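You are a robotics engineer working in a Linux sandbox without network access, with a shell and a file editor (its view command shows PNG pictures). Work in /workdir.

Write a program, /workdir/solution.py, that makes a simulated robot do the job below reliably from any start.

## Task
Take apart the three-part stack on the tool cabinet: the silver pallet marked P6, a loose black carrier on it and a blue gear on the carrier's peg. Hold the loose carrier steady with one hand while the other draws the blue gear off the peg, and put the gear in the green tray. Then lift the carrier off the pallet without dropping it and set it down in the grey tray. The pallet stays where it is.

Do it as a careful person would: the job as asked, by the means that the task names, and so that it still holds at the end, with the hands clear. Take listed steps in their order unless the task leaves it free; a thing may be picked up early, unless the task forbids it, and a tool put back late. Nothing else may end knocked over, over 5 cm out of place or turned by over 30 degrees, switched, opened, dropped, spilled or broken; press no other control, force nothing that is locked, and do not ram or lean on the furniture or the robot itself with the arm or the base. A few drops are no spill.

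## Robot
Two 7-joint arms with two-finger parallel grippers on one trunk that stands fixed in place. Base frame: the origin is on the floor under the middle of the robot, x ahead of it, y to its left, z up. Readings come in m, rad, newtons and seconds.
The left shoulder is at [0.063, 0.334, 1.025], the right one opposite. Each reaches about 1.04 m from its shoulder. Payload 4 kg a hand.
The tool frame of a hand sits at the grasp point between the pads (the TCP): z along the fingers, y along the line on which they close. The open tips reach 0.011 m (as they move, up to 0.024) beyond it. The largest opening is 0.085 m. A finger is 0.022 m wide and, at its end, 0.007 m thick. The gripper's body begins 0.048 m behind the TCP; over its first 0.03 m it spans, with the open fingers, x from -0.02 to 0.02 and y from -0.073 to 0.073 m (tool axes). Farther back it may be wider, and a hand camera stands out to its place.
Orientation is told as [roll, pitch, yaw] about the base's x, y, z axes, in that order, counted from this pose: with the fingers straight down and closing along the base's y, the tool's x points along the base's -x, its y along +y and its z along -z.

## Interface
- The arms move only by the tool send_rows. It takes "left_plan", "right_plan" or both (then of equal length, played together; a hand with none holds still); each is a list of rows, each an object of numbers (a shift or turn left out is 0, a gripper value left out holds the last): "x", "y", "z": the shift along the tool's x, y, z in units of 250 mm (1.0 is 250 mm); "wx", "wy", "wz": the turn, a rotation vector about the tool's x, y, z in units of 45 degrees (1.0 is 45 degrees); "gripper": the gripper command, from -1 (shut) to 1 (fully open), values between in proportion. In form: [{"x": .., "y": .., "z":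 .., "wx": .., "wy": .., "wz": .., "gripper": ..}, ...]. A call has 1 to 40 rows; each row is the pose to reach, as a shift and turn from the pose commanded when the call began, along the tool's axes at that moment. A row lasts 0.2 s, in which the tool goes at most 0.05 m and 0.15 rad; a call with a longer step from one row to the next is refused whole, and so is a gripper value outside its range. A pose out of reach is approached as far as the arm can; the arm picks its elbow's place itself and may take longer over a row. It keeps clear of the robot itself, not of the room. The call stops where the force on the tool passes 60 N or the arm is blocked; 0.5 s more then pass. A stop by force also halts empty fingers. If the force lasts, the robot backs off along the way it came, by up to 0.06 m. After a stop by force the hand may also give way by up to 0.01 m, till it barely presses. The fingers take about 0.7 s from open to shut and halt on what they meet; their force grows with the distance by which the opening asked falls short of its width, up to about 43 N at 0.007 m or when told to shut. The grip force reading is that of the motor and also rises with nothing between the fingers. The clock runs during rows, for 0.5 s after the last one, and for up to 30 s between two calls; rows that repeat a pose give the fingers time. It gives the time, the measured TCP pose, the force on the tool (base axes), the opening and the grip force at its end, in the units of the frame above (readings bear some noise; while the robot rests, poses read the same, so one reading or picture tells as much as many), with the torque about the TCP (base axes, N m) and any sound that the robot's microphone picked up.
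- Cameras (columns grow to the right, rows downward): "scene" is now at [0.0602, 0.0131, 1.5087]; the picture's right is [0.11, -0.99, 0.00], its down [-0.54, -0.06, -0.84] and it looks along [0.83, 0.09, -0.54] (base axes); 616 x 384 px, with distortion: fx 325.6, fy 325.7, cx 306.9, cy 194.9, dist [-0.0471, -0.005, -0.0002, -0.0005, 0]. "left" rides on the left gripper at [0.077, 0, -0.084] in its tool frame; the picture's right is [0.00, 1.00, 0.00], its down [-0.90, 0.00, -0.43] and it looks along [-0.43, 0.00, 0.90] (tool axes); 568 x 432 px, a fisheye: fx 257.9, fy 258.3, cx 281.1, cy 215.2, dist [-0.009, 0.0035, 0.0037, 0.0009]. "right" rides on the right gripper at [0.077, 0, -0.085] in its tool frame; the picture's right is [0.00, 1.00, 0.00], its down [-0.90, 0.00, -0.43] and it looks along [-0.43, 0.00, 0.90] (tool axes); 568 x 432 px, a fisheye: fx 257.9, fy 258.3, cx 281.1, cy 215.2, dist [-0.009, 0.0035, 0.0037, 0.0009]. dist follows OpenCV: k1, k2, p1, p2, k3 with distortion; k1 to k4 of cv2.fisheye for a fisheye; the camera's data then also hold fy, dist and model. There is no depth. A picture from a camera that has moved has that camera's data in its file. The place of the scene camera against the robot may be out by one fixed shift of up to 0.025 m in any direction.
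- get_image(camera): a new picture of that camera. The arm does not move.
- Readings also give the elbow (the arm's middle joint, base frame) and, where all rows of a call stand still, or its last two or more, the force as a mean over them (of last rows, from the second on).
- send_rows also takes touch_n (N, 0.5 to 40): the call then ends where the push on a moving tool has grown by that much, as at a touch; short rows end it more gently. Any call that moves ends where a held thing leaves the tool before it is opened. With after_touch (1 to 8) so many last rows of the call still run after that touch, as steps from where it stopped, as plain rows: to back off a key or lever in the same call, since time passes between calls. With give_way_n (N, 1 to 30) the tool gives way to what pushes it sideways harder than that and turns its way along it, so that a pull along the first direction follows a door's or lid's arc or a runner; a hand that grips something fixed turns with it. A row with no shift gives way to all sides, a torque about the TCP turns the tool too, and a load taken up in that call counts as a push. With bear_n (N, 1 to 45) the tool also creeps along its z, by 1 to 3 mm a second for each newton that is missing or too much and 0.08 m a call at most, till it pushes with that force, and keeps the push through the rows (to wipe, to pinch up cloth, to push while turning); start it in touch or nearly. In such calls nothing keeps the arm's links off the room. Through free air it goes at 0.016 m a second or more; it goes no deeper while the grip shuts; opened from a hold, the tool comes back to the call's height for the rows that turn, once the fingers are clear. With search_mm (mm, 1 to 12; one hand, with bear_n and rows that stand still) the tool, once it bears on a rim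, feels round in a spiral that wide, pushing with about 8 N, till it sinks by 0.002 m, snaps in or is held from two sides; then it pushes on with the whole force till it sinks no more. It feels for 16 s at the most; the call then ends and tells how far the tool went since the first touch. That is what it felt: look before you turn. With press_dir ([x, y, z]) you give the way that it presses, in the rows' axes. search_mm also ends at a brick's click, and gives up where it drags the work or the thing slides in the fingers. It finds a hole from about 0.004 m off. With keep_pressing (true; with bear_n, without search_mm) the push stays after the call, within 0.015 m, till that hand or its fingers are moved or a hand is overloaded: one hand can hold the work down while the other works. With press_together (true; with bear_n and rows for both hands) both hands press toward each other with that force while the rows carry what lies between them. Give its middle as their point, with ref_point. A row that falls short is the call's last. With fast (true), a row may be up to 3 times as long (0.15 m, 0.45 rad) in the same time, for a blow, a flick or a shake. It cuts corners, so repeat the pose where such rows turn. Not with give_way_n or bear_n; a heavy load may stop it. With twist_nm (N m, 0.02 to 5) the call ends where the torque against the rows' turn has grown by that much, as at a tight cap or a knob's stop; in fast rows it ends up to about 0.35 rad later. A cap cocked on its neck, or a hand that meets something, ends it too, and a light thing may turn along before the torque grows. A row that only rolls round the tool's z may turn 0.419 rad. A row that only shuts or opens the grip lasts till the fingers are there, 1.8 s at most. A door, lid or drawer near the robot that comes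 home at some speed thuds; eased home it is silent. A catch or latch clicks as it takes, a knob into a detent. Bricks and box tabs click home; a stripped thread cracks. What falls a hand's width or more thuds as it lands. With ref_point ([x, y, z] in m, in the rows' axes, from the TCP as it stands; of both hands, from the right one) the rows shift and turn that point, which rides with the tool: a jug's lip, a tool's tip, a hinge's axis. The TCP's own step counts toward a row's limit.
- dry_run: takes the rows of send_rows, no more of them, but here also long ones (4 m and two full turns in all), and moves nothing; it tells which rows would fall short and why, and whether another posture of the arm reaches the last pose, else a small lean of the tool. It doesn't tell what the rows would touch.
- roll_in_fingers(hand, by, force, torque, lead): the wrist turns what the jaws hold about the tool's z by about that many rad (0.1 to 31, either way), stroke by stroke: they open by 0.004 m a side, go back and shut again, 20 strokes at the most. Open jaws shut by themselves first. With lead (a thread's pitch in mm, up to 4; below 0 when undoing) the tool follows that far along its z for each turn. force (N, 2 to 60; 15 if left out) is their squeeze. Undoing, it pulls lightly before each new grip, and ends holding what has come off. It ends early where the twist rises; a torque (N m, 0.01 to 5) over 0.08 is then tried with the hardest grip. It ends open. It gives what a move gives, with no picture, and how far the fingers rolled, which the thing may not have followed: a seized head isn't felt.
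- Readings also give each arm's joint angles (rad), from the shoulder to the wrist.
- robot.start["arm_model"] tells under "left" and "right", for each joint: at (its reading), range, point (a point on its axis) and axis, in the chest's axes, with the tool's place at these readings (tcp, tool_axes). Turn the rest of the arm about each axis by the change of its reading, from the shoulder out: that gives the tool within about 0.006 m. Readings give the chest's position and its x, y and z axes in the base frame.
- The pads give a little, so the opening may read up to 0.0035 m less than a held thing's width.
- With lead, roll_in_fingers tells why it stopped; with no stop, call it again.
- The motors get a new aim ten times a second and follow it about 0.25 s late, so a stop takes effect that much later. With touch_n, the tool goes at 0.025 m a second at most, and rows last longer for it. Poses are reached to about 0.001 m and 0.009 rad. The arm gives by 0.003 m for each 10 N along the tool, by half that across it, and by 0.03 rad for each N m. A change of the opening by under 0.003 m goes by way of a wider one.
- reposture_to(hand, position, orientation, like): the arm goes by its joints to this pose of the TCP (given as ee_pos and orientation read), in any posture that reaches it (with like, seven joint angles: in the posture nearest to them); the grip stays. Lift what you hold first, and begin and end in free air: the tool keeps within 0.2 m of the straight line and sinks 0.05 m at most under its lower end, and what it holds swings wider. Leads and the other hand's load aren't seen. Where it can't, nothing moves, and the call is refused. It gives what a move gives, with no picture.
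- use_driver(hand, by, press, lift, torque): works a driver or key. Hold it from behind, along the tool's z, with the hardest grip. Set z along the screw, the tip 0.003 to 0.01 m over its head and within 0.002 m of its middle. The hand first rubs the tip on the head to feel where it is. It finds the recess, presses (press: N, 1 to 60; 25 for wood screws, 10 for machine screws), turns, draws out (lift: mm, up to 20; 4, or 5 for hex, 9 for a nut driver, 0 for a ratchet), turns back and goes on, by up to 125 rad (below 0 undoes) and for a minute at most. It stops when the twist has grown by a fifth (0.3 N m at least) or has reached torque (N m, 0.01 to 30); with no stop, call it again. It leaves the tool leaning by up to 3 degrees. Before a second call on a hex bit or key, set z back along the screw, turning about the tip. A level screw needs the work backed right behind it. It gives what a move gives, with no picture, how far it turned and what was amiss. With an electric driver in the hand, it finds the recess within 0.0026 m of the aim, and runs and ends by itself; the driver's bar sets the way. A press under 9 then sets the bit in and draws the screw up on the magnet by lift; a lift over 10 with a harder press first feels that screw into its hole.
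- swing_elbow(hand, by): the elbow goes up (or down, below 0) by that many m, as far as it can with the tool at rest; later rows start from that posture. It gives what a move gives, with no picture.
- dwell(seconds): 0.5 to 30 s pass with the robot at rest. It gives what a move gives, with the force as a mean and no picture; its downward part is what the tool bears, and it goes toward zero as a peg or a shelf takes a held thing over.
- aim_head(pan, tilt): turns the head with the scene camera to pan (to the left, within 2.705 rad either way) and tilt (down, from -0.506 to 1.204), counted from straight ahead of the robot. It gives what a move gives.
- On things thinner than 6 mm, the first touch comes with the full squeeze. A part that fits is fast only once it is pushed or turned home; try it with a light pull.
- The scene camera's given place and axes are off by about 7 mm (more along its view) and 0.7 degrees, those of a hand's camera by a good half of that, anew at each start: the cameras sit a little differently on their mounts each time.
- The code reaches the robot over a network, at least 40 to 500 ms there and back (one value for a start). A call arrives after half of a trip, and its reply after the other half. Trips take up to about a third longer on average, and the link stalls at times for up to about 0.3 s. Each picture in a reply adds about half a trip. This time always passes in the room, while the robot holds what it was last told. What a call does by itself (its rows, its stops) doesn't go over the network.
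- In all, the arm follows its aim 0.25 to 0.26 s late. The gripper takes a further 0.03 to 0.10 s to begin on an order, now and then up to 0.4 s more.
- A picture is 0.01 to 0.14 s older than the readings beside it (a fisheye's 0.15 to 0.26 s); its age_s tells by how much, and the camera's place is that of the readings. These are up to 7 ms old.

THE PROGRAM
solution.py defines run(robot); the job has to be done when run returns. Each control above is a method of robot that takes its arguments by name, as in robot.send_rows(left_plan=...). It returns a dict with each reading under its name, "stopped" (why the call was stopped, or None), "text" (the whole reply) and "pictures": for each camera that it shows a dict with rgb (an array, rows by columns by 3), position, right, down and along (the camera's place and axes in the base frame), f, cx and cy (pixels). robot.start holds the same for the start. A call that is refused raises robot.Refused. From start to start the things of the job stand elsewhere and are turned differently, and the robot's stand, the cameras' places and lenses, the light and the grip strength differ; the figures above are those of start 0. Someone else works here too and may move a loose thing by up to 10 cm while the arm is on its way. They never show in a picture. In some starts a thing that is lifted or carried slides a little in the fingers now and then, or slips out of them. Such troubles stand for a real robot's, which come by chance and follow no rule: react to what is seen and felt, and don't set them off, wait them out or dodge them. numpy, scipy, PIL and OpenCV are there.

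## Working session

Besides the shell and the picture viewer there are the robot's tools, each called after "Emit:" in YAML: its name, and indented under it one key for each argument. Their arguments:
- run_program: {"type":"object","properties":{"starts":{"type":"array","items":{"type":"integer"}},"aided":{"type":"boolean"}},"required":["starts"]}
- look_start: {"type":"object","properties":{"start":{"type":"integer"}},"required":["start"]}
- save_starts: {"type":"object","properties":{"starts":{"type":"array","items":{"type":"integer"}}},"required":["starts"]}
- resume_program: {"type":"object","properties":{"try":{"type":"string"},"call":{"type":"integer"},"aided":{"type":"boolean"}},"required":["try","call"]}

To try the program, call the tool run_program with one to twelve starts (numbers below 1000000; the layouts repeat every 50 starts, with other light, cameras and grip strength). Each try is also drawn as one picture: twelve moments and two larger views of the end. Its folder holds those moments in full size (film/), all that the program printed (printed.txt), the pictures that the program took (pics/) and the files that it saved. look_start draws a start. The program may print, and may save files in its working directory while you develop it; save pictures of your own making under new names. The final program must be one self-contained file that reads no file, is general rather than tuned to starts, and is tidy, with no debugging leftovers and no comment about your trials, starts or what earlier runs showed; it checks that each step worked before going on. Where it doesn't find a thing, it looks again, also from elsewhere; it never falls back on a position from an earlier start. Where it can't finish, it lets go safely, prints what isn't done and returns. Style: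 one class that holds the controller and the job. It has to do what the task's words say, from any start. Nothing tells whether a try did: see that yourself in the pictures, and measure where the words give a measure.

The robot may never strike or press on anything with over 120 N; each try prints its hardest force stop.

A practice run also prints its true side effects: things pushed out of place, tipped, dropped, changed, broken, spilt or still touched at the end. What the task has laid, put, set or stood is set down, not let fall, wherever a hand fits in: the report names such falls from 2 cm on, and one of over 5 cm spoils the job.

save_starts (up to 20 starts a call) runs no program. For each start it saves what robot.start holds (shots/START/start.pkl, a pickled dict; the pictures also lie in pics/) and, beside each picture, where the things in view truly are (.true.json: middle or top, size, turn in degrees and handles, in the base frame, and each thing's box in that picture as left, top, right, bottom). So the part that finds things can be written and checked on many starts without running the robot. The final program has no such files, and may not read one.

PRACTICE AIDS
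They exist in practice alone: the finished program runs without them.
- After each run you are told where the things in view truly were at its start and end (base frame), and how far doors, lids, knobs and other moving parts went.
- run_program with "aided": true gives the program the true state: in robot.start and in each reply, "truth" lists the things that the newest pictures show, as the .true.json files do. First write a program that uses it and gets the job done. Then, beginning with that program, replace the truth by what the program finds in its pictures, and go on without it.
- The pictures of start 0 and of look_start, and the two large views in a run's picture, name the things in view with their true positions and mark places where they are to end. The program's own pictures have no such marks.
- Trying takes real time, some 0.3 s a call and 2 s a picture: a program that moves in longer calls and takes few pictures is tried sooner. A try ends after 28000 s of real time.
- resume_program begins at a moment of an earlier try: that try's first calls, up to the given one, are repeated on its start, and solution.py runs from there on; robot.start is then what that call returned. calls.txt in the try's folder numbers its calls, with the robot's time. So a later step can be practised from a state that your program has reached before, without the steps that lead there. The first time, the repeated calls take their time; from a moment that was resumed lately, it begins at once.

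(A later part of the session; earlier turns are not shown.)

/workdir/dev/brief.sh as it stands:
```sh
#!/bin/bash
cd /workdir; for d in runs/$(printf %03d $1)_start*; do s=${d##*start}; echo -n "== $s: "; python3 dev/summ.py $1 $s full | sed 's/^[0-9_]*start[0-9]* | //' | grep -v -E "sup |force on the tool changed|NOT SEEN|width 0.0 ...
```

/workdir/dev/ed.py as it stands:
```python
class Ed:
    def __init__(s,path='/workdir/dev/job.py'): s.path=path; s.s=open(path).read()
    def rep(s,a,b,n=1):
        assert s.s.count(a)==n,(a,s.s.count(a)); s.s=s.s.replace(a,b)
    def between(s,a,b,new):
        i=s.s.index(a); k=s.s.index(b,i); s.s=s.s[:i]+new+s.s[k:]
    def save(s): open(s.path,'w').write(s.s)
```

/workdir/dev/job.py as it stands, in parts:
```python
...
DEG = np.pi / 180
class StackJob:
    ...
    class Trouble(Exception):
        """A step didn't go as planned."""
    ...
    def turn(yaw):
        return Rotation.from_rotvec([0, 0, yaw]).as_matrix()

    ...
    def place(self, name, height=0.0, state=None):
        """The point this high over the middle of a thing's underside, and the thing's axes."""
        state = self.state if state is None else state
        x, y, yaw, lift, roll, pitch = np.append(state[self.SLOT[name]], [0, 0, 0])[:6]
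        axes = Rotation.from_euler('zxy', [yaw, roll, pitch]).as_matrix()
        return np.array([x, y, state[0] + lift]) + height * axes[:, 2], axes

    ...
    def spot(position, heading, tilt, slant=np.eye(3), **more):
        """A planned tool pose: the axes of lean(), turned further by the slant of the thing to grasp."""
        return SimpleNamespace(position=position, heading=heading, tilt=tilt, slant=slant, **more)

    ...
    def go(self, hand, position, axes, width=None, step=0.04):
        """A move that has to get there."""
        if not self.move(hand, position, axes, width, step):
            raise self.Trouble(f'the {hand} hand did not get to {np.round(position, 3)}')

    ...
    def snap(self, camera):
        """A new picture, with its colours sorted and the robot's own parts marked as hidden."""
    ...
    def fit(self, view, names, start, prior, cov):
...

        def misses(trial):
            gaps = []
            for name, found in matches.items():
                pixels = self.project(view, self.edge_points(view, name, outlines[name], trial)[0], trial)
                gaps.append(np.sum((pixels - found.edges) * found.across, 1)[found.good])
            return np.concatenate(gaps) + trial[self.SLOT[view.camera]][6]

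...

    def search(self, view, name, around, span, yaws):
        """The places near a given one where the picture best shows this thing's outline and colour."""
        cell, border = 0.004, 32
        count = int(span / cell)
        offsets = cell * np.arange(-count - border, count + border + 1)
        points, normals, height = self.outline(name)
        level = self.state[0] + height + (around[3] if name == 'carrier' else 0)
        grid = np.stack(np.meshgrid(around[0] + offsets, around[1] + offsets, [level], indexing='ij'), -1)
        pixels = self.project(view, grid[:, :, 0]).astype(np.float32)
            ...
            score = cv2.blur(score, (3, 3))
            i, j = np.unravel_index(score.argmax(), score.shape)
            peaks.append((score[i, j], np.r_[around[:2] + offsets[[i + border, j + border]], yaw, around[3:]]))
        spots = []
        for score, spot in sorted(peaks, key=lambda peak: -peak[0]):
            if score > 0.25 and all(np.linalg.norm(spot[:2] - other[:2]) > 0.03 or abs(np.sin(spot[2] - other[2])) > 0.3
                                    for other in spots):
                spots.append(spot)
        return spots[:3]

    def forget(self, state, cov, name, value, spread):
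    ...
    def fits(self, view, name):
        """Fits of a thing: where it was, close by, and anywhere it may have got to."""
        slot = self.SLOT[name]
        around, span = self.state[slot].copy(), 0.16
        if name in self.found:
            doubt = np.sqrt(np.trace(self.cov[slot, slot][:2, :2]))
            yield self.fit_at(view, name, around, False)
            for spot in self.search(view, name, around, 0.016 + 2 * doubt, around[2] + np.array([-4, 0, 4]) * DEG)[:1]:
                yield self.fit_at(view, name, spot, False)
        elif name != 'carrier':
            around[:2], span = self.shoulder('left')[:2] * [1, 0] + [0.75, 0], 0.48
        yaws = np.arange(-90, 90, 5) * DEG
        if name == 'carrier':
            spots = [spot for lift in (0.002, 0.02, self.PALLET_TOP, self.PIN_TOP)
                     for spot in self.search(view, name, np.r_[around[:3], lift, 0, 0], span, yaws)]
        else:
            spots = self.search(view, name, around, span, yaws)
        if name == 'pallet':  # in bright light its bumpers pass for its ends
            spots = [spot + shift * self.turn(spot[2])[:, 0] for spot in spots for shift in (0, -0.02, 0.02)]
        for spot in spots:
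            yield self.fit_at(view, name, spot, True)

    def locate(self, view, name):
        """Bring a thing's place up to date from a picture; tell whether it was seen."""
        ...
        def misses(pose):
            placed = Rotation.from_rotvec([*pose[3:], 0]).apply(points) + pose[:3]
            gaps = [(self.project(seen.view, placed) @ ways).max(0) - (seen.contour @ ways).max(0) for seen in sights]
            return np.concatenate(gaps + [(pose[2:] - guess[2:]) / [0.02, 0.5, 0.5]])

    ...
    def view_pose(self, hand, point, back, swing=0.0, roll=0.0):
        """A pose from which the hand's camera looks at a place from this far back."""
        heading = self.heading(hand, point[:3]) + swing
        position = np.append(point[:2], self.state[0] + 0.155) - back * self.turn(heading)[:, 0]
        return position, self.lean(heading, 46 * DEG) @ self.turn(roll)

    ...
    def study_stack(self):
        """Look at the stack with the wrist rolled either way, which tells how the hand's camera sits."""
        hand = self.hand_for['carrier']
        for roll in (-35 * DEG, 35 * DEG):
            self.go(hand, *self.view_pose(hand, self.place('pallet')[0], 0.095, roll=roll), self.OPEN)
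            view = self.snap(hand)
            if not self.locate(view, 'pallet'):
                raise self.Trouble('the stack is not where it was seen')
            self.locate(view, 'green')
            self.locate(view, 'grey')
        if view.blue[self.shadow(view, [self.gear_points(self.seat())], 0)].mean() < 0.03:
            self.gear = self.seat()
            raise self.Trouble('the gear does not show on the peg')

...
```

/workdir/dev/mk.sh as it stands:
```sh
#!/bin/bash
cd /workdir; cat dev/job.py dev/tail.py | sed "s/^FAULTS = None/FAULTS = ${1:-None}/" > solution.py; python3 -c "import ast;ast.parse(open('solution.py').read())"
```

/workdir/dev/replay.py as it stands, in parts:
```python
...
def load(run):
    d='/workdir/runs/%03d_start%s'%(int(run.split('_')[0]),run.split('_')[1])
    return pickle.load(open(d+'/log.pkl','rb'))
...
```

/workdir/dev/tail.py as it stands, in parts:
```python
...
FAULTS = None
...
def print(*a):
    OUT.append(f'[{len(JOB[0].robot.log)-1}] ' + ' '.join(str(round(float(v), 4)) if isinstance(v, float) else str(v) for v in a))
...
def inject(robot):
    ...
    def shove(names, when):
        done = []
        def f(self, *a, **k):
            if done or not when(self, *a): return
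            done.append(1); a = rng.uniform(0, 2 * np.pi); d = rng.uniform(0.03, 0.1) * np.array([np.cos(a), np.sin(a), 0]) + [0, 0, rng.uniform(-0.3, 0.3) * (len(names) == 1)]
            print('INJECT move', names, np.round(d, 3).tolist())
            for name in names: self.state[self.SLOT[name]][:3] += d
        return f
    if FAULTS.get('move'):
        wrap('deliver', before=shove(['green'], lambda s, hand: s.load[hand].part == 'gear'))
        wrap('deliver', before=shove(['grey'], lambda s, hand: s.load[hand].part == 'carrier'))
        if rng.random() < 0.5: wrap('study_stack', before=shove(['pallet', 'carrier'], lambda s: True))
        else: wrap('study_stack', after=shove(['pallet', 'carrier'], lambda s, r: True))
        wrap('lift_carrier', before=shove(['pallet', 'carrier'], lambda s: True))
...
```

```bash
cd /workdir && grep -v "force on the tool" runs/023_start36/out.txt | cut -c1-130 | head -70; python dev/replay.py 23_36:; python dev/replay.py 23_36:10,19,22,26
```

```text
[7] scene green anew True sup 0.90 sur 0.3 [0.7766, 0.2536, 0.2569]
[7] scene grey anew True sup 0.90 sur 0.0 [0.8767, -0.1412, -0.0221]
[7] scene pallet anew True sup 0.88 sur 0.7 [0.7827, 0.0556, -0.0083]
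[10] right pallet anew False sup 0.49 sur 2.6 [0.7836, 0.0552, 0.0012]
[10] right pallet anew False sup 0.56 sur 2.8 [0.7886, 0.0553, 0.0022]
[10] right pallet anew True sup 0.69 sur 1.9 [0.7671, 0.0549, 0.0047]
[10] NOT SEEN right pallet
[10] Trying again: the stack is not where it was seen.
[16] scene green anew False sup 1.00 sur 0.0 [0.7828, 0.2558, 0.2566]
[16] scene grey anew False sup 1.00 sur 0.0 [0.8843, -0.1428, -0.0216]
[16] scene pallet anew False sup 0.97 sur 0.2 [0.7833, 0.0555, -0.0089]
[19] right pallet anew False sup 0.47 sur 2.8 [0.7836, 0.0553, 0.0019]
[19] right pallet anew False sup 0.87 sur 3.9 [0.7681, 0.0551, 0.0009]
[19] right pallet anew True sup 0.76 sur 2.5 [0.7671, 0.055, 0.0046]
[19] right green anew False sup 1.00 sur 2.3 [0.7639, 0.2549, 0.2688]
[19] right grey anew False sup 1.00 sur 1.8 [0.872, -0.142, -0.009]
[22] right pallet anew False sup 0.95 sur 2.9 [0.7709, 0.0499, 0.0002]
[22] right green anew False sup 1.00 sur 0.3 [0.7664, 0.2508, 0.2702]
[22] right grey anew False sup 1.00 sur 0.3 [0.8744, -0.1463, -0.0116]
[26] right pallet anew False sup 0.90 sur 0.5 [0.7719, 0.0504, 0.0016]
[29] right pallet anew False sup 1.00 sur 0.2 [0.7719, 0.0504, 0.0017]
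[32] feel 0.0058
[34] width 0.0323
[34] pick gear -45/26 merit 11.1
[37] left pallet anew False sup 0.99 sur 1.3 [0.772, 0.0503, 0.0027]
[40] left pallet anew False sup 1.00 sur 0.5 [0.772, 0.0503, 0.0032]
[42] feel 0.0
[43] width 0.0667
[45] drop -39/26 merit 12.0 gap -0
[48] left green anew False sup 1.00 sur 0.1 [0.7668, 0.2513, 0.2727]
[51] feel 0.0055
[60] left green anew False sup 0.97 sur 0.9 [0.767, 0.2515, 0.2713]
[63] left green anew False sup 0.94 sur 5.5 [0.7657, 0.2515, 0.271]
[63] gear at [0.7848, 0.2428, 0.9779] 40
[69] right grey anew False sup 1.00 sur 0.4 [0.8751, -0.1461, -0.0101]
[69] right pallet anew False sup 0.91 sur 0.5 [0.7709, 0.0503, 0.002]
[72] right grey anew False sup 0.88 sur 0.1 [0.8751, -0.1463, -0.0106]
[72] right grey anew False sup 0.88 sur 0.1 [0.8751, -0.1463, -0.0106]
[72] right grey anew True sup 0.68 sur 0.0 [0.8746, -0.1463, -0.0107]
[72] right pallet anew False sup 0.80 sur 1.3 [0.7712, 0.0503, 0.0019]
[72] right pallet anew False sup 0.80 sur 1.3 [0.7712, 0.0503, 0.0019]
[72] right pallet anew True sup 0.69 sur 0.6 [0.7715, 0.0497, 0.0051]
[72] carrier at [0.7706, 0.0503, 0.9972] [0.0, -0.0, 0.0]
[72] pick carrier 29/30 merit 11.6
[76] right pallet anew False sup 0.92 sur 0.6 [0.7712, 0.0504, 0.0019]
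[79] right pallet anew False sup 1.00 sur 0.6 [0.7712, 0.0504, 0.002]
[81] feel 0.0
[82] width 0.0176
[85] drop 13/30 merit 12.7 gap 0
[88] right grey anew False sup 1.00 sur 0.2 [0.8752, -0.1464, -0.0114]
[91] feel 0.0035
[96] right grey anew False sup 1.00 sur 0.2 [0.8752, -0.1463, -0.011]
[96] right carrier anew True sup 0.87 sur 0.1 [0.8741, -0.1347, -0.2764, 0.0073, 0.0156, 0.0238]
[96] right carrier anew True sup 0.87 sur 0.4 [0.874, -0.1347, -0.2765, 0.0076, 0.0163, 0.0267]
[99] right grey anew False sup 0.91 sur 0.6 [0.8753, -0.1463, -0.0108]
[99] right carrier anew False sup 1.00 sur 2.1 [0.8748, -0.1352, -0.2774, 0.0059, 0.0133, 0.0106]
[99] carrier at [0.8748, -0.1352, 0.9659] [-16.0, 1.0, 1.0]
[102] Done: the gear lies in the green tray and the carrier in the grey one.
[(7, 'scene'), (10, 'right'), (16, 'scene'), (19, 'right'), (22, 'right'), (26, 'right'), (29, 'right'), (37, 'left'), (40, 'left'), (48, 'left'), (60, 'left'), (63, 'left'), (69, 'right'), (72, 'right'), (76, 'right'), (79, 'right'), (88, 'right'), (96, 'right'), (99, 'right')]
```

View /tmp/m.png

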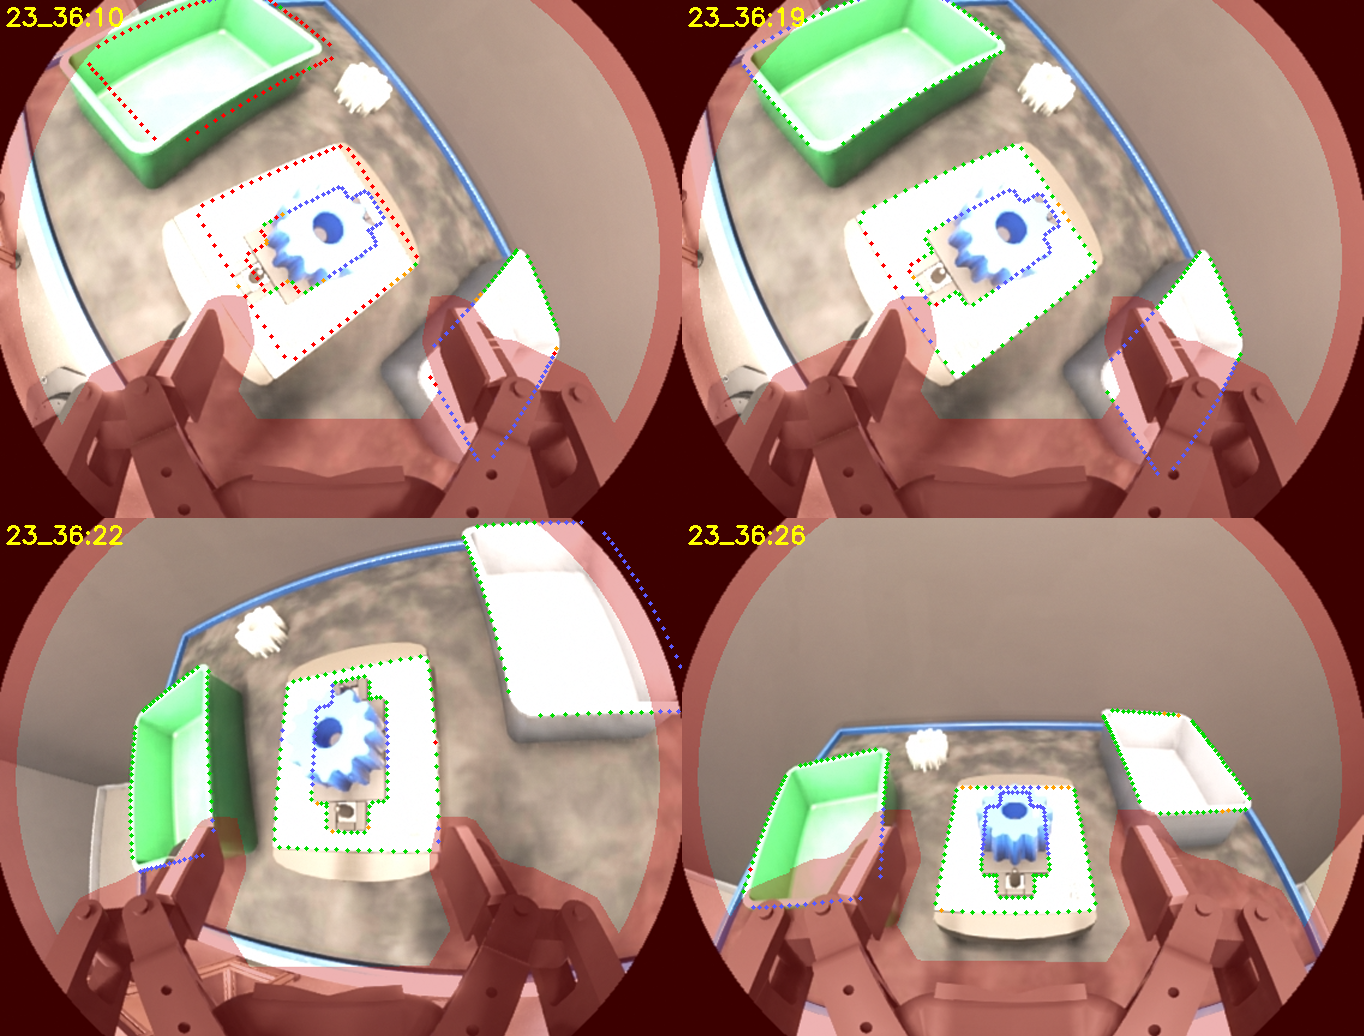

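```bash
cd /workdir && python - <<'E'
import glob,cv2,numpy as np
R=[]
for d in sorted(glob.glob('runs/0[12]*_start*')):
    ps=sorted(glob.glob(d+'/pics/*_right.png'))
    if len(ps)<3: continue
    im=cv2.imread(ps[1]); g=im[40:330,120:450]
    R.append((round(float(np.median(g))),round(float((g.min(2)>250).mean()),2),d[5:]))
R={r[2].split('start')[1]:r for r in R}.values(); R=sorted(R)
print(len(R)); print(R[:6]); print(R[-10:]); print(np.percentile([r[0] for r in R],[5,25,50,75,95]))
E
```

```text
94
[(86, 0.0, '017_start67'), (98, 0.0, '010_start1'), (100, 0.0, '010_start21'), (100, 0.0, '022_start32'), (101, 0.0, '011_start1126'), (101, 0.0, '015_start91302')]
[(140, 0.09, '011_start1228'), (142, 0.14, '017_start20453'), (143, 0.13, '018_start58312'), (143, 0.14, '022_start31'), (147, 0.16, '021_start207'), (149, 0.16, '022_start39'), (150, 0.12, '015_start29259'), (152, 0.15, '022_start35'), (164, 0.17, '016_start66'), (180, 0.27, '023_start36')]
[101.   113.25 122.   132.   147.7 ]
```

```bash
cd /workdir && python - <<'E'
import sys; sys.path.insert(0,'dev')
from ed import Ed
e=Ed()
e.rep("def search(self, view, name, around, span, yaws):","def search(self, view, name, around, span, yaws, most=3):")
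e.rep("""        return spots[:3]
""","""        if name == 'pallet':  # in bright light its bumpers pass for its ends
            return [spot + shift * self.turn(spot[2])[:, 0] for spot in spots[:most] for shift in (0, -0.02, 0.02)]
        return spots[:most]
""")
e.rep("np.array([-4, 0, 4]) * DEG)[:1]:","np.array([-4, 0, 4]) * DEG, 1):")
e.rep("""        if name == 'pallet':  # in bright light its bumpers pass for its ends
            spots = [spot + shift * self.turn(spot[2])[:, 0] for spot in spots for shift in (0, -0.02, 0.02)]
""","")
e.between("""        hand = self.hand_for['carrier']
        for roll in (-35""","        if view.blue[self.shadow","""        hand, rolls = self.hand_for['carrier'], {-35, 35}
        for back, roll in product((0.095, 0.16), sorted(rolls)):
            if roll in rolls:
                self.go(hand, *self.view_pose(hand, self.place('pallet')[0], back, roll=roll * DEG), self.OPEN)
                view = self.snap(hand)
                if self.locate(view, 'pallet'):
                    rolls.remove(roll)
                    self.locate(view, 'green')
                    self.locate(view, 'grey')
        if rolls:
            raise self.Trouble('the stack is not to be seen from close by')
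""")
e.rep("""        def misses(trial):
""","""        def misses(guess):
""")
e.rep("outlines[name], trial)[0], trial)","outlines[name], guess)[0], guess)")
e.rep("+ trial[self.SLOT","+ guess[self.SLOT")
e.save()
E
awk 'length>120{print FILENAME": "FNR": "length}' dev/job.py; (echo NEW; BR=1.3 timeout 550 python dev/seq.py 0.5 1 '018' '023' | cut -c1-200)
```

```text
NEWmultiprocessing.pool.RemoteTraceback: 
"""
Traceback (most recent call last):
  File "/workdir/dev/seq.py", line 7, in one
    run,seed,gain=a; log,ev=load(run); T=L[str(int(run.split('_')[1])%50)]; rng=np.random.default_rng(seed+int(run.split('_')[1]))
                                         ~^^^^^^^^^^^^^^^^^^^^^^^^^^^^^^^^
KeyError: '36'
"""

The above exception was the direct cause of the following exception:

Traceback (most recent call last):
  File "/workdir/dev/seq.py", line 38, in <module>
    with Pool(2) as P: R=P.map(one,[(r,int(sys.argv[2]),float(sys.argv[1])) for r in runs],1)
                         ~~~~~^^^^^^^^^^^^^^^^^^^^^^^^^^^^^^^^^^^^^^^^^^^^^^^^^^^^^^^^^^^^^^^
KeyError: '36'
```

```bash
cd /workdir && python - <<'E'
import json
L=json.load(open('dev/layouts.json'))
L['36']={'carrier':{'centre':[0.771,0.05,1.01]},'green':{'centre':[0.766,0.251,0.995]},'grey':{'centre':[0.875,-0.147,0.995]}}
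json.dump(L,open('dev/layouts.json','w'))
E
cp dev/job.py dev/job_new.py; cp dev/final_022.py dev/job.py
(echo OLD; BR=1.3 timeout 270 python dev/seq.py 0.5 1 '018' '023' | cut -c1-200); cp dev/job_new.py dev/job.py
(echo NEW; BR=1.3 timeout 270 python dev/seq.py 0.5 1 '018' '023' | cut -c1-200)
```

```text
OLD
18_13079/1 51l:no green
18_27570/1 10r:no grey 63r:no grey
18_39126/1 10r:no grey
18_45224/1 51l:no green
18_52777/1 10r:no grey 13r:no grey 63r:no grey 92r:no carrier
18_58312/1 60r:no carrier 66r:no carrier
18_64021/1 10r:no grey 64r:no grey
18_70973/1 10r:no grey
18_93463/1 10r:no grey 64r:no grey 89r:no carrier
18_96528/1 10r:no grey 13r:no grey 63r:no grey
23_36/1 10r:no pallet
carrier [0 8 3 1]
green [3 5]
grey [3 5]
NEW
18_13079/1 51l:no green
18_27570/1 10r:no grey 63r:no grey
18_39126/1 10r:no grey
18_45224/1 51l:no green
18_52777/1 10r:no grey 13r:no grey 63r:no grey 92r:no carrier
18_58312/1 60r:no carrier 66r:no carrier
18_64021/1 10r:no grey 64r:no grey
18_70973/1 10r:no grey
18_93463/1 10r:no grey 64r:no grey 89r:no carrier
18_96528/1 10r:no grey 13r:no grey 63r:no grey
23_36/1 10r:no pallet
carrier [0 7 4 1]
green [3 5]
grey [3 5]
```

```bash
cd /workdir && (echo 1.0; BR=1.0 timeout 280 python dev/seq.py 0.7 2 '018' '021' '023' | cut -c1-200; echo 0.65; BR=0.65 timeout 280 python dev/seq.py 0.7 3 '018' '023' | cut -c1-200); cp dev/job.py solution.py; md5sum solution.py; diff dev/final_022.py solution.py
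```

```text
1.0
18_27570/2 10r:no grey 63r:no grey
18_39126/2 10r:no grey
18_52777/2 10r:no grey 13r:no grey 63r:no grey
18_64021/2 10r:no grey 64r:no grey
18_70973/2 10r:no grey
18_93463/2 10r:no grey 64r:no grey
18_96528/2 10r:no grey 13r:no grey 63r:no grey
21_155/2 10r:no grey
21_201/2 10r:no grey
21_212/2 10r:no grey
carrier [ 0 12  6]
green [3 7]
grey [4 5]
0.65
18_27570/3 10r:no grey 63r:no grey
18_39126/3 10r:no grey
18_45224/3 51l:no green
18_52777/3 10r:no grey 13r:no grey 63r:no grey
18_64021/3 10r:no grey 64r:no grey
18_70973/3 10r:no grey
18_93463/3 10r:no grey 64r:no grey
18_96528/3 10r:no grey 13r:no grey 63r:no grey
carrier [0 6 6]
green [3 5]
grey [4 4]
90202d1af66dc786fd45c168ec314980  solution.py
421c421
<         def misses(trial):
---
>         def misses(guess):
424c424
<                 pixels = self.project(view, self.edge_points(view, name, outlines[name], trial)[0], trial)
---
>                 pixels = self.project(view, self.edge_points(view, name, outlines[name], guess)[0], guess)
426c426
<             return np.concatenate(gaps) + trial[self.SLOT[view.camera]][6]
---
>             return np.concatenate(gaps) + guess[self.SLOT[view.camera]][6]
444c444
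<     def search(self, view, name, around, span, yaws):
---
>     def search(self, view, name, around, span, yaws, most=3):
496c496,498
<         return spots[:3]
---
>         if name == 'pallet':  # in bright light its bumpers pass for its ends
>             return [spot + shift * self.turn(spot[2])[:, 0] for spot in spots[:most] for shift in (0, -0.02, 0.02)]
>         return spots[:most]
537c539
<             for spot in self.search(view, name, around, 0.016 + 2 * doubt, around[2] + np.array([-4, 0, 4]) * DEG)[:1]:
---
>             for spot in self.search(view, name, around, 0.016 + 2 * doubt, around[2] + np.array([-4, 0, 4]) * DEG, 1):
547,548d548
<         if name == 'pallet':  # in bright light its bumpers pass for its ends
<             spots = [spot + shift * self.turn(spot[2])[:, 0] for spot in spots for shift in (0, -0.02, 0.02)]
703,710c703,713
<         hand = self.hand_for['carrier']
<         for roll in (-35 * DEG, 35 * DEG):
<             self.go(hand, *self.view_pose(hand, self.place('pallet')[0], 0.095, roll=roll), self.OPEN)
<             view = self.snap(hand)
<             if not self.locate(view, 'pallet'):
<                 raise self.Trouble('the stack is not where it was seen')
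<             self.locate(view, 'green')
<             self.locate(view, 'grey')
---
>         hand, rolls = self.hand_for['carrier'], {-35, 35}
>         for back, roll in product((0.095, 0.16), sorted(rolls)):
>             if roll in rolls:
>                 self.go(hand, *self.view_pose(hand, self.place('pallet')[0], back, roll=roll * DEG), self.OPEN)
>                 view = self.snap(hand)
>                 if self.locate(view, 'pallet'):
>                     rolls.remove(roll)
>                     self.locate(view, 'green')
>                     self.locate(view, 'grey')
>         if rolls:
>             raise self.Trouble('the stack is not to be seen from close by')
```

```bash
cd /workdir && python - <<'E'
import sys; sys.path.insert(0,'dev')
from ed import Ed
e=Ed('dev/tail.py')
e.rep("""    if FAULTS.get('move'):
""","""    if FAULTS.get('blind'):
        left, plain = [int(rng.integers(1, 3))], StackJob.locate
        def locate(self, view, name):
            if view.camera != 'scene' and name == 'pallet' and left[0]:
                left[0] -= 1; print('INJECT blind'); return False
            return plain(self, view, name)
        StackJob.locate = locate
    if FAULTS.get('move'):
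""")
e.save()
E
bash dev/mk.sh "{'blind':True,'move':True,'seed':2}"
```

```text
(no output)
```

Emit:
run_program:
  starts: [36,84,130,185]
  aided: true

```text
start 36: the program ran to its end; ended at 292 s after 145 calls; force stops 0; side effects: none; picture: runs/024_start36/film.png
truly, at the start (base frame, m): gear carrier middle [0.771, 0.05, 1.01], turned 0.0 degrees; 12-tooth trial gear middle [0.771, 0.05, 1.02], turned 0.0 degrees; good tray top [0.766, 0.251, 0.964], turned -165.0 degrees
truly, at the end (base frame, m): gear carrier middle [0.866, -0.135, 0.976], turned -16.0 degrees; 12-tooth trial gear middle [0.781, 0.243, 0.982], turned 7.0 degrees; good tray top [0.766, 0.251, 0.964], turned -165.0 degrees; regrind tray top [0.875, -0.147, 0.964], turned 89.0 degrees; passed-parts tray middle [0.766, 0.251, 0.995], turned -165.0 degrees
truly, parts that move: top tool cabinet drawer slides from 0 (shut) to 375 (open) mm: 0 at the start, 0 to 0 on the way, 0 at the end; second tool cabinet drawer slides from 0 (shut) to 375 (open) mm: 0 at the start, 0 to 0 on the way, 0 at the end; third tool cabinet drawer slides from 0 (shut) to 375 (open) mm: 0 at the start, 0 to 0 on the way, 0 at the end

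start 84: the program ran to its end; ended at 258 s after 140 calls; force stops 0; side effects: none; picture: runs/024_start84/film.png
truly, at the start (base frame, m): gear carrier middle [0.69, 0.0, 1.01], turned 0.0 degrees; 12-tooth trial gear middle [0.69, 0.0, 1.02], turned 0.0 degrees; good tray top [0.68, 0.195, 0.964], turned -12.0 degrees; regrind tray top [0.75, -0.224, 0.964], turned -99.0 degrees; passed-parts tray middle [0.68, 0.195, 0.995], turned -12.0 degrees; conveyor pallet middle [0.69, 0.0, 0.989], turned 0.0 degrees
truly, at the end (base frame, m): gear carrier middle [0.75, -0.217, 0.976], turned -14.0 degrees; 12-tooth trial gear middle [0.686, 0.175, 0.982], turned -20.0 degrees; good tray top [0.68, 0.195, 0.964], turned -12.0 degrees; regrind tray top [0.75, -0.224, 0.964], turned -100.0 degrees; passed-parts tray middle [0.68, 0.195, 0.995], turned -12.0 degrees; regrind tray middle [0.75, -0.224, 0.995], turned -100.0 degrees
truly, parts that move: top tool cabinet drawer slides from 0 (shut) to 375 (open) mm: 0 at the start, 0 to 0 on the way, 0 at the end; second tool cabinet drawer slides from 0 (shut) to 375 (open) mm: 0 at the start, 0 to 0 on the way, 0 at the end; third tool cabinet drawer slides from 0 (shut) to 375 (open) mm: 0 at the start, 0 to 0 on the way, 0 at the end

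start 130: the program ran to its end; ended at 309 s after 156 calls; force stops 0; side effects: none; picture: runs/024_start130/film.png
truly, at the start (base frame, m): gear carrier middle [0.815, 0.05, 1.01], turned 0.0 degrees; 12-tooth trial gear middle [0.815, 0.05, 1.02], turned 0.0 degrees
truly, at the end (base frame, m): gear carrier middle [0.972, -0.174, 0.976], turned -61.0 degrees; 12-tooth trial gear middle [0.824, 0.263, 0.982], turned 82.0 degrees; good tray top [0.808, 0.251, 0.964], turned -24.0 degrees; passed-parts tray middle [0.808, 0.251, 0.995], turned -24.0 degrees
truly, parts that move: top tool cabinet drawer slides from 0 (shut) to 375 (open) mm: 0 at the start, 0 to 0 on the way, 0 at the end; second tool cabinet drawer slides from 0 (shut) to 375 (open) mm: 0 at the start, 0 to 0 on the way, 0 at the end; third tool cabinet drawer slides from 0 (shut) to 375 (open) mm: 0 at the start, 0 to 0 on the way, 0 at the end

start 185: the program ran to its end; ended at 271 s after 150 calls; force stops 0; side effects: none; picture: runs/024_start185/film.png
truly, at the start (base frame, m): gear carrier middle [0.814, 0.05, 1.01], turned 0.0 degrees; 12-tooth trial gear middle [0.814, 0.05, 1.02], turned 0.0 degrees; regrind tray top [0.809, -0.123, 0.964], turned -82.0 degrees; passed-parts tray middle [0.728, 0.272, 0.995], turned 98.0 degrees
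truly, at the end (base frame, m): gear carrier middle [0.824, -0.098, 0.976], turned 9.0 degrees; 12-tooth trial gear middle [0.74, 0.273, 0.982], turned 45.0 degrees; good tray top [0.728, 0.272, 0.964], turned 98.0 degrees; regrind tray top [0.809, -0.123, 0.964], turned -82.0 degrees; passed-parts tray middle [0.728, 0.272, 0.995], turned 98.0 degrees; regrind tray middle [0.809, -0.123, 0.995], turned -82.0 degrees
truly, parts that move: top tool cabinet drawer slides from 0 (shut) to 375 (open) mm: 0 at the start, 0 to 0 on the way, 0 at the end; second tool cabinet drawer slides from 0 (shut) to 375 (open) mm: 0 at the start, 0 to 0 on the way, 0 at the end; third tool cabinet drawer slides from 0 (shut) to 375 (open) mm: 0 at the start, 0 to 0 on the way, 0 at the end
```

```bash
cd /workdir && bash dev/brief.sh 24 26
```

```text
== 130: [10] INJECT blind;[20] INJECT move ['pallet', 'carrier'] [0.037, 0.045, 0.0];[24] carrier has moved.;[58] INJECT move ['green'] [-0.026, -0.073, -0.12];  [62 130.8] send_rows left hand out of reach, approached as far as the arm can: row 4 (row 4: joint 4 at its ;[63] left hand did not get to [0.751 0.258 1.139].;[84] gear err [6, 0, -4] z 0.982 tilt 0;[93] carrier err [0, 0, 1] z 1.01 tilt 0;[93] INJECT move ['pallet', 'carrier'] [-0.035, 0.067, 0.0];[93] pick carrier 68/46 merit -5.1;[108] carrier err [0, 0, 0] z 1.01 tilt 0;[108] pick carrier 63/46 merit -5.2;[119] INJECT move ['grey'] [-0.03, 0.083, 0.008];[119] drop 1/46 merit -2.8 gap 24;[122] grey tray has moved.;[140] drop -1/48 merit -5.9 gap 24;[153] carrier err [0, 0, 3] z 0.976 tilt 0;[156] DONE;
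== 185: [10] INJECT blind;[16] INJECT move ['pallet', 'carrier'] [-0.078, -0.005, 0.0];[20] carrier has moved.;[54] INJECT move ['green'] [0.031, -0.052, 0.087];[60] green tray has moved.;[81] gear err [7, -1, -7] z 0.982 tilt 0;[90] carrier err [0, 1, -1] z 1.01 tilt 0;[90] INJECT move ['pallet', 'carrier'] [0.059, -0.026, 0.0];[90] pick carrier 24/42 merit 8.3;[126] INJECT move ['grey'] [-0.048, -0.059, -0.041];[129] grey tray has moved.;[139] feel 0.0085;[147] carrier err [0, 2, 0] z 0.976 tilt 0;[150] DONE;
== 36: [10] INJECT blind;[16] INJECT move ['pallet', 'carrier'] [0.004, 0.045, 0.0];[20] carrier has moved.;[54] INJECT move ['green'] [0.037, -0.006, -0.078];[60] green tray has moved.;[84] gear err [6, 2, -8] z 0.982 tilt 0;[93] carrier err [0, 1, 0] z 1.01 tilt 0;[93] INJECT move ['pallet', 'carrier'] [-0.022, -0.046, 0.0];[119] INJECT move ['grey'] [0.08, -0.045, -0.197];[119] drop 9/38 merit 1.8 gap 7;[125] grey tray is not to be seen.;[142] carrier err [-1, 1, 1] z 0.976 tilt 0;[145] DONE;
== 84: [10] INJECT blind;[16] INJECT move ['pallet', 'carrier'] [0.016, -0.041, 0.0];[20] carrier has moved.;[54] INJECT move ['green'] [-0.036, 0.022, -0.132];[57] green tray has moved.;[79] gear err [3, -2, 0] z 0.982 tilt 0;[88] carrier err [-1, 0, 0] z 1.01 tilt 0;[88] INJECT move ['pallet', 'carrier'] [0.038, -0.041, 0.0];[114] INJECT move ['grey'] [0.022, -0.036, 0.192];[120] grey tray has moved.;[137] carrier err [-1, 0, 0] z 0.976 tilt 0;[140] DONE;
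```

```bash
cd /workdir && cp dev/job.py solution.py && md5sum solution.py && grep -c -i -E "truth|pickle|open\(|INJECT" solution.py; tail -3 solution.py
```

```text
90202d1af66dc786fd45c168ec314980  solution.py
0

def run(robot):
    StackJob(robot).work()
```

Emit:
run_program:
  starts: [40,41,42,43,44,45,46,47,48,49]

```text
start 40: the program ran to its end; ended at 182 s after 92 calls; force stops 0; side effects: none; picture: runs/025_start40/film.png
truly, at the start (base frame, m): gear carrier middle [0.746, 0.05, 1.01], turned 0.0 degrees; 12-tooth trial gear middle [0.746, 0.05, 1.02], turned 0.0 degrees; good tray top [0.712, 0.256, 0.964], turned -161.0 degrees; passed-parts tray middle [0.712, 0.256, 0.995], turned -161.0 degrees
truly, at the end (base frame, m): gear carrier middle [0.808, -0.159, 0.976], turned 8.0 degrees; 12-tooth trial gear middle [0.725, 0.246, 0.982], turned 10.0 degrees; good tray top [0.712, 0.256, 0.964], turned -161.0 degrees; regrind tray top [0.806, -0.159, 0.964], turned 134.0 degrees; passed-parts tray middle [0.712, 0.256, 0.995], turned -161.0 degrees; regrind tray middle [0.806, -0.159, 0.995], turned 134.0 degrees
truly, parts that move: top tool cabinet drawer slides from 0 (shut) to 375 (open) mm: 0 at the start, 0 to 0 on the way, 0 at the end; second tool cabinet drawer slides from 0 (shut) to 375 (open) mm: 0 at the start, 0 to 0 on the way, 0 at the end; third tool cabinet drawer slides from 0 (shut) to 375 (open) mm: 0 at the start, 0 to 0 on the way, 0 at the end
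Done: the gear lies in the green tray and the carrier in the grey one.

start 41: the program ran to its end; ended at 233 s after 94 calls; force stops 0; side effects: none; picture: runs/025_start41/film.png
truly, at the start (base frame, m): gear carrier middle [0.8, 0.015, 1.01], turned 0.0 degrees; 12-tooth trial gear middle [0.8, 0.015, 1.02], turned 0.0 degrees; good tray top [0.709, 0.188, 0.964], turned -11.0 degrees; regrind tray top [0.716, -0.189, 0.964], turned 125.0 degrees; passed-parts tray middle [0.709, 0.188, 0.995], turned -11.0 degrees; regrind tray middle [0.716, -0.189, 0.995], turned 125.0 degrees
truly, at the end (base frame, m): gear carrier middle [0.719, -0.191, 0.976], turned 4.0 degrees; 12-tooth trial gear middle [0.716, 0.171, 0.982], turned -27.0 degrees; good tray top [0.709, 0.188, 0.964], turned -11.0 degrees; regrind tray top [0.716, -0.189, 0.964], turned 125.0 degrees; passed-parts tray middle [0.709, 0.188, 0.995], turned -11.0 degrees; regrind tray middle [0.716, -0.189, 0.995], turned 125.0 degrees
truly, parts that move: top tool cabinet drawer slides from 0 (shut) to 375 (open) mm: 0 at the start, 0 to 0 on the way, 0 at the end; second tool cabinet drawer slides from 0 (shut) to 375 (open) mm: 0 at the start, 0 to 0 on the way, 0 at the end; third tool cabinet drawer slides from 0 (shut) to 375 (open) mm: 0 at the start, 0 to 0 on the way, 0 at the end
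Done: the gear lies in the green tray and the carrier in the grey one.

start 42: the program ran to its end; ended at 181 s after 93 calls; force stops 0; side effects: none; picture: runs/025_start42/film.png
truly, at the start (base frame, m): gear carrier middle [0.75, -0.016, 1.01], turned 0.0 degrees; 12-tooth trial gear middle [0.75, -0.016, 1.02], turned 0.0 degrees; good tray top [0.809, 0.241, 0.964], turned -4.0 degrees; regrind tray middle [0.702, -0.21, 0.995], turned -174.0 degrees
truly, at the end (base frame, m): gear carrier middle [0.702, -0.21, 0.976], turned -42.0 degrees; 12-tooth trial gear middle [0.808, 0.228, 0.982], turned -14.0 degrees; good tray top [0.809, 0.241, 0.964], turned -4.0 degrees; regrind tray top [0.702, -0.21, 0.964], turned -174.0 degrees; regrind tray middle [0.702, -0.21, 0.995], turned -174.0 degrees; passed-parts tray middle [0.809, 0.241, 0.995], turned -4.0 degrees
truly, parts that move: top tool cabinet drawer slides from 0 (shut) to 375 (open) mm: 0 at the start, 0 to 0 on the way, 0 at the end; second tool cabinet drawer slides from 0 (shut) to 375 (open) mm: 0 at the start, 0 to 0 on the way, 0 at the end; third tool cabinet drawer slides from 0 (shut) to 375 (open) mm: 0 at the start, 0 to 0 on the way, 0 at the end
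Done: the gear lies in the green tray and the carrier in the grey one.

start 43: the program ran to its end; ended at 191 s after 91 calls; force stops 0; side effects: none; picture: runs/025_start43/film.png
truly, at the start (base frame, m): gear carrier middle [0.739, 0.05, 1.01], turned 0.0 degrees; 12-tooth trial gear middle [0.739, 0.05, 1.02], turned 0.0 degrees; good tray top [0.723, 0.229, 0.964], turned -10.0 degrees; regrind tray middle [0.729, -0.189, 0.995], turned 76.0 degrees; passed-parts tray middle [0.723, 0.229, 0.995], turned -10.0 degrees
truly, at the end (base frame, m): gear carrier middle [0.733, -0.178, 0.976], turned -9.0 degrees; 12-tooth trial gear middle [0.737, 0.241, 0.982], turned 88.0 degrees; good tray top [0.723, 0.229, 0.964], turned -10.0 degrees; regrind tray top [0.729, -0.189, 0.964], turned 76.0 degrees; passed-parts tray middle [0.723, 0.229, 0.995], turned -10.0 degrees; regrind tray middle [0.729, -0.189, 0.995], turned 76.0 degrees
truly, parts that move: top tool cabinet drawer slides from 0 (shut) to 375 (open) mm: 0 at the start, 0 to 0 on the way, 0 at the end; second tool cabinet drawer slides from 0 (shut) to 375 (open) mm: 0 at the start, 0 to 0 on the way, 0 at the end; third tool cabinet drawer slides from 0 (shut) to 375 (open) mm: 0 at the start, 0 to 0 on the way, 0 at the end
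Done: the gear lies in the green tray and the carrier in the grey one.

start 44: the program ran to its end; ended at 213 s after 96 calls; force stops 0; side effects: none; picture: runs/025_start44/film.png
truly, at the start (base frame, m): gear carrier middle [0.748, 0.0, 1.01], turned 0.0 degrees; 12-tooth trial gear middle [0.748, 0.0, 1.02], turned 0.0 degrees; good tray top [0.72, 0.2, 0.964], turned 169.0 degrees; passed-parts tray middle [0.72, 0.2, 0.995], turned 169.0 degrees
truly, at the end (base frame, m): gear carrier middle [0.841, -0.201, 0.976], turned -9.0 degrees; 12-tooth trial gear middle [0.727, 0.185, 0.982], turned -19.0 degrees; good tray top [0.72, 0.2, 0.964], turned 169.0 degrees; regrind tray top [0.848, -0.215, 0.964], turned 69.0 degrees; passed-parts tray middle [0.72, 0.2, 0.995], turned 169.0 degrees; regrind tray middle [0.848, -0.215, 0.995], turned 69.0 degrees
truly, parts that move: top tool cabinet drawer slides from 0 (shut) to 375 (open) mm: 0 at the start, 0 to 0 on the way, 0 at the end; second tool cabinet drawer slides from 0 (shut) to 375 (open) mm: 0 at the start, 0 to 0 on the way, 0 at the end; third tool cabinet drawer slides from 0 (shut) to 375 (open) mm: 0 at the start, 0 to 0 on the way, 0 at the end
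Done: the gear lies in the green tray and the carrier in the grey one.

start 45: the program ran to its end; ended at 174 s after 91 calls; force stops 0; side effects: none; picture: runs/025_start45/film.png
truly, at the start (base frame, m): gear carrier middle [0.827, 0.0, 1.01], turned 0.0 degrees; 12-tooth trial gear middle [0.827, 0.0, 1.02], turned 0.0 degrees
truly, at the end (base frame, m): gear carrier middle [0.867, -0.202, 0.976], turned -50.0 degrees; 12-tooth trial gear middle [0.807, 0.199, 0.982], turned 39.0 degrees; good tray top [0.796, 0.202, 0.964], turned 85.0 degrees; regrind tray top [0.852, -0.208, 0.964], turned -145.0 degrees; passed-parts tray middle [0.796, 0.202, 0.995], turned 85.0 degrees; regrind tray middle [0.852, -0.208, 0.995], turned -145.0 degrees
truly, parts that move: top tool cabinet drawer slides from 0 (shut) to 375 (open) mm: 0 at the start, 0 to 0 on the way, 0 at the end; second tool cabinet drawer slides from 0 (shut) to 375 (open) mm: 0 at the start, 0 to 0 on the way, 0 at the end; third tool cabinet drawer slides from 0 (shut) to 375 (open) mm: 0 at the start, 0 to 0 on the way, 0 at the end
Done: the gear lies in the green tray and the carrier in the grey one.

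start 46: the program ran to its end; ended at 183 s after 92 calls; force stops 0; side effects: none; picture: runs/025_start46/film.png
truly, at the start (base frame, m): gear carrier middle [0.699, 0.0, 1.01], turned 0.0 degrees; 12-tooth trial gear middle [0.699, 0.0, 1.02], turned 0.0 degrees; regrind tray top [0.672, -0.174, 0.964], turned 105.0 degrees; regrind tray middle [0.672, -0.174, 0.995], turned 105.0 degrees; conveyor pallet middle [0.699, 0.0, 0.989], turned 0.0 degrees; passed-parts tray middle [0.74, 0.204, 0.995], turned -96.0 degrees
truly, at the end (base frame, m): gear carrier middle [0.672, -0.174, 0.976], turned -14.0 degrees; 12-tooth trial gear middle [0.743, 0.204, 0.982], turned 38.0 degrees; good tray top [0.74, 0.204, 0.964], turned -96.0 degrees; regrind tray top [0.672, -0.174, 0.964], turned 105.0 degrees; regrind tray middle [0.672, -0.174, 0.995], turned 105.0 degrees; passed-parts tray middle [0.74, 0.204, 0.995], turned -96.0 degrees
truly, parts that move: top tool cabinet drawer slides from 0 (shut) to 375 (open) mm: 0 at the start, 0 to 0 on the way, 0 at the end; second tool cabinet drawer slides from 0 (shut) to 375 (open) mm: 0 at the start, 0 to 0 on the way, 0 at the end; third tool cabinet drawer slides from 0 (shut) to 375 (open) mm: 0 at the start, 0 to 0 on the way, 0 at the end
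Done: the gear lies in the green tray and the carrier in the grey one.

start 47: the program ran to its end; ended at 218 s after 92 calls; force stops 0; side effects: none; picture: runs/025_start47/film.png
truly, at the start (base frame, m): gear carrier middle [0.705, 0.05, 1.01], turned 0.0 degrees; 12-tooth trial gear middle [0.705, 0.05, 1.02], turned 0.0 degrees; good tray top [0.662, 0.24, 0.964], turned -14.0 degrees; passed-parts tray middle [0.662, 0.24, 0.995], turned -14.0 degrees; conveyor pallet middle [0.705, 0.05, 0.989], turned 0.0 degrees
truly, at the end (base frame, m): gear carrier middle [0.819, -0.164, 0.976], turned -46.0 degrees; 12-tooth trial gear middle [0.675, 0.251, 0.982], turned 84.0 degrees; good tray top [0.662, 0.24, 0.964], turned -14.0 degrees; regrind tray top [0.82, -0.164, 0.964], turned 10.0 degrees; passed-parts tray middle [0.662, 0.24, 0.995], turned -14.0 degrees; regrind tray middle [0.82, -0.164, 0.995], turned 10.0 degrees; conveyor pallet middle [0.705, 0.05, 0.989], turned 0.0 degrees
truly, parts that move: top tool cabinet drawer slides from 0 (shut) to 375 (open) mm: 0 at the start, 0 to 0 on the way, 0 at the end; second tool cabinet drawer slides from 0 (shut) to 375 (open) mm: 0 at the start, 0 to 0 on the way, 0 at the end; third tool cabinet drawer slides from 0 (shut) to 375 (open) mm: 0 at the start, 0 to 0 on the way, 0 at the end
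Done: the gear lies in the green tray and the carrier in the grey one.

start 48: the program ran to its end; ended at 185 s after 91 calls; force stops 0; side effects: none; picture: runs/025_start48/film.png
truly, at the start (base frame, m): gear carrier middle [0.771, -0.05, 1.01], turned 0.0 degrees; 12-tooth trial gear middle [0.771, -0.05, 1.02], turned 0.0 degrees; good tray top [0.758, 0.15, 0.964], turned -30.0 degrees; regrind tray top [0.753, -0.311, 0.964], turned 90.0 degrees; passed-parts tray middle [0.758, 0.15, 0.995], turned -30.0 degrees
truly, at the end (base frame, m): gear carrier middle [0.753, -0.31, 0.976], turned -19.0 degrees; 12-tooth trial gear middle [0.778, 0.159, 0.982], turned 74.0 degrees; good tray top [0.758, 0.15, 0.964], turned -29.0 degrees; regrind tray top [0.753, -0.311, 0.964], turned 90.0 degrees; regrind tray middle [0.753, -0.311, 0.995], turned 90.0 degrees; passed-parts tray middle [0.758, 0.15, 0.995], turned -29.0 degrees
truly, parts that move: top tool cabinet drawer slides from 0 (shut) to 375 (open) mm: 0 at the start, 0 to 0 on the way, 0 at the end; second tool cabinet drawer slides from 0 (shut) to 375 (open) mm: 0 at the start, 0 to 0 on the way, 0 at the end; third tool cabinet drawer slides from 0 (shut) to 375 (open) mm: 0 at the start, 0 to 0 on the way, 0 at the end
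Done: the gear lies in the green tray and the carrier in the grey one.

start 49: the program ran to its end; ended at 199 s after 91 calls; force stops 0; side effects: none; picture: runs/025_start49/film.png
truly, at the start (base frame, m): gear carrier middle [0.722, -0.05, 1.01], turned 0.0 degrees; 12-tooth trial gear middle [0.722, -0.05, 1.02], turned 0.0 degrees; good tray top [0.733, 0.135, 0.964], turned -7.0 degrees; regrind tray top [0.712, -0.272, 0.964], turned 95.0 degrees; passed-parts tray middle [0.733, 0.135, 0.995], turned -7.0 degrees; conveyor pallet middle [0.722, -0.05, 0.989], turned 0.0 degrees; regrind tray middle [0.712, -0.272, 0.995], turned 95.0 degrees
truly, at the end (base frame, m): gear carrier middle [0.711, -0.272, 0.976], turned -17.0 degrees; 12-tooth trial gear middle [0.742, 0.12, 0.982], turned -15.0 degrees; good tray top [0.733, 0.135, 0.964], turned -7.0 degrees; regrind tray top [0.712, -0.272, 0.964], turned 95.0 degrees; regrind tray middle [0.712, -0.272, 0.995], turned 95.0 degrees; passed-parts tray middle [0.733, 0.135, 0.995], turned -7.0 degrees; conveyor pallet middle [0.722, -0.05, 0.989], turned 0.0 degrees
truly, parts that move: top tool cabinet drawer slides from 0 (shut) to 375 (open) mm: 0 at the start, 0 to 0 on the way, 0 at the end; second tool cabinet drawer slides from 0 (shut) to 375 (open) mm: 0 at the start, 0 to 0 on the way, 0 at the end; third tool cabinet drawer slides from 0 (shut) to 375 (open) mm: 0 at the start, 0 to 0 on the way, 0 at the end
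Done: the gear lies in the green tray and the carrier in the grey one.
```

```bash
cd /workdir && python - <<'E'
import glob,cv2,numpy as np
cols=[]
for d in sorted(glob.glob('runs/025_start*')):
    L=sorted(glob.glob(d+'/pics/*_left.png')); R=sorted(glob.glob(d+'/pics/*_right.png'))
    ims=[cv2.resize(cv2.imread(p)[10:330,100:470],(270,234),interpolation=cv2.INTER_AREA) for p in (L[2],L[-1],R[-1])]
    cv2.putText(ims[0],d.split('start')[1],(5,25),0,0.8,(0,255,255),2); cols.append(np.vstack(ims))
cv2.imwrite('/tmp/m.png',np.vstack([np.hstack(cols[:5]),np.hstack(cols[5:])]))
E
md5sum solution.py runs/025_start40/solution.py
```

```text
90202d1af66dc786fd45c168ec314980  solution.py
90202d1af66dc786fd45c168ec314980  runs/025_start40/solution.py
```

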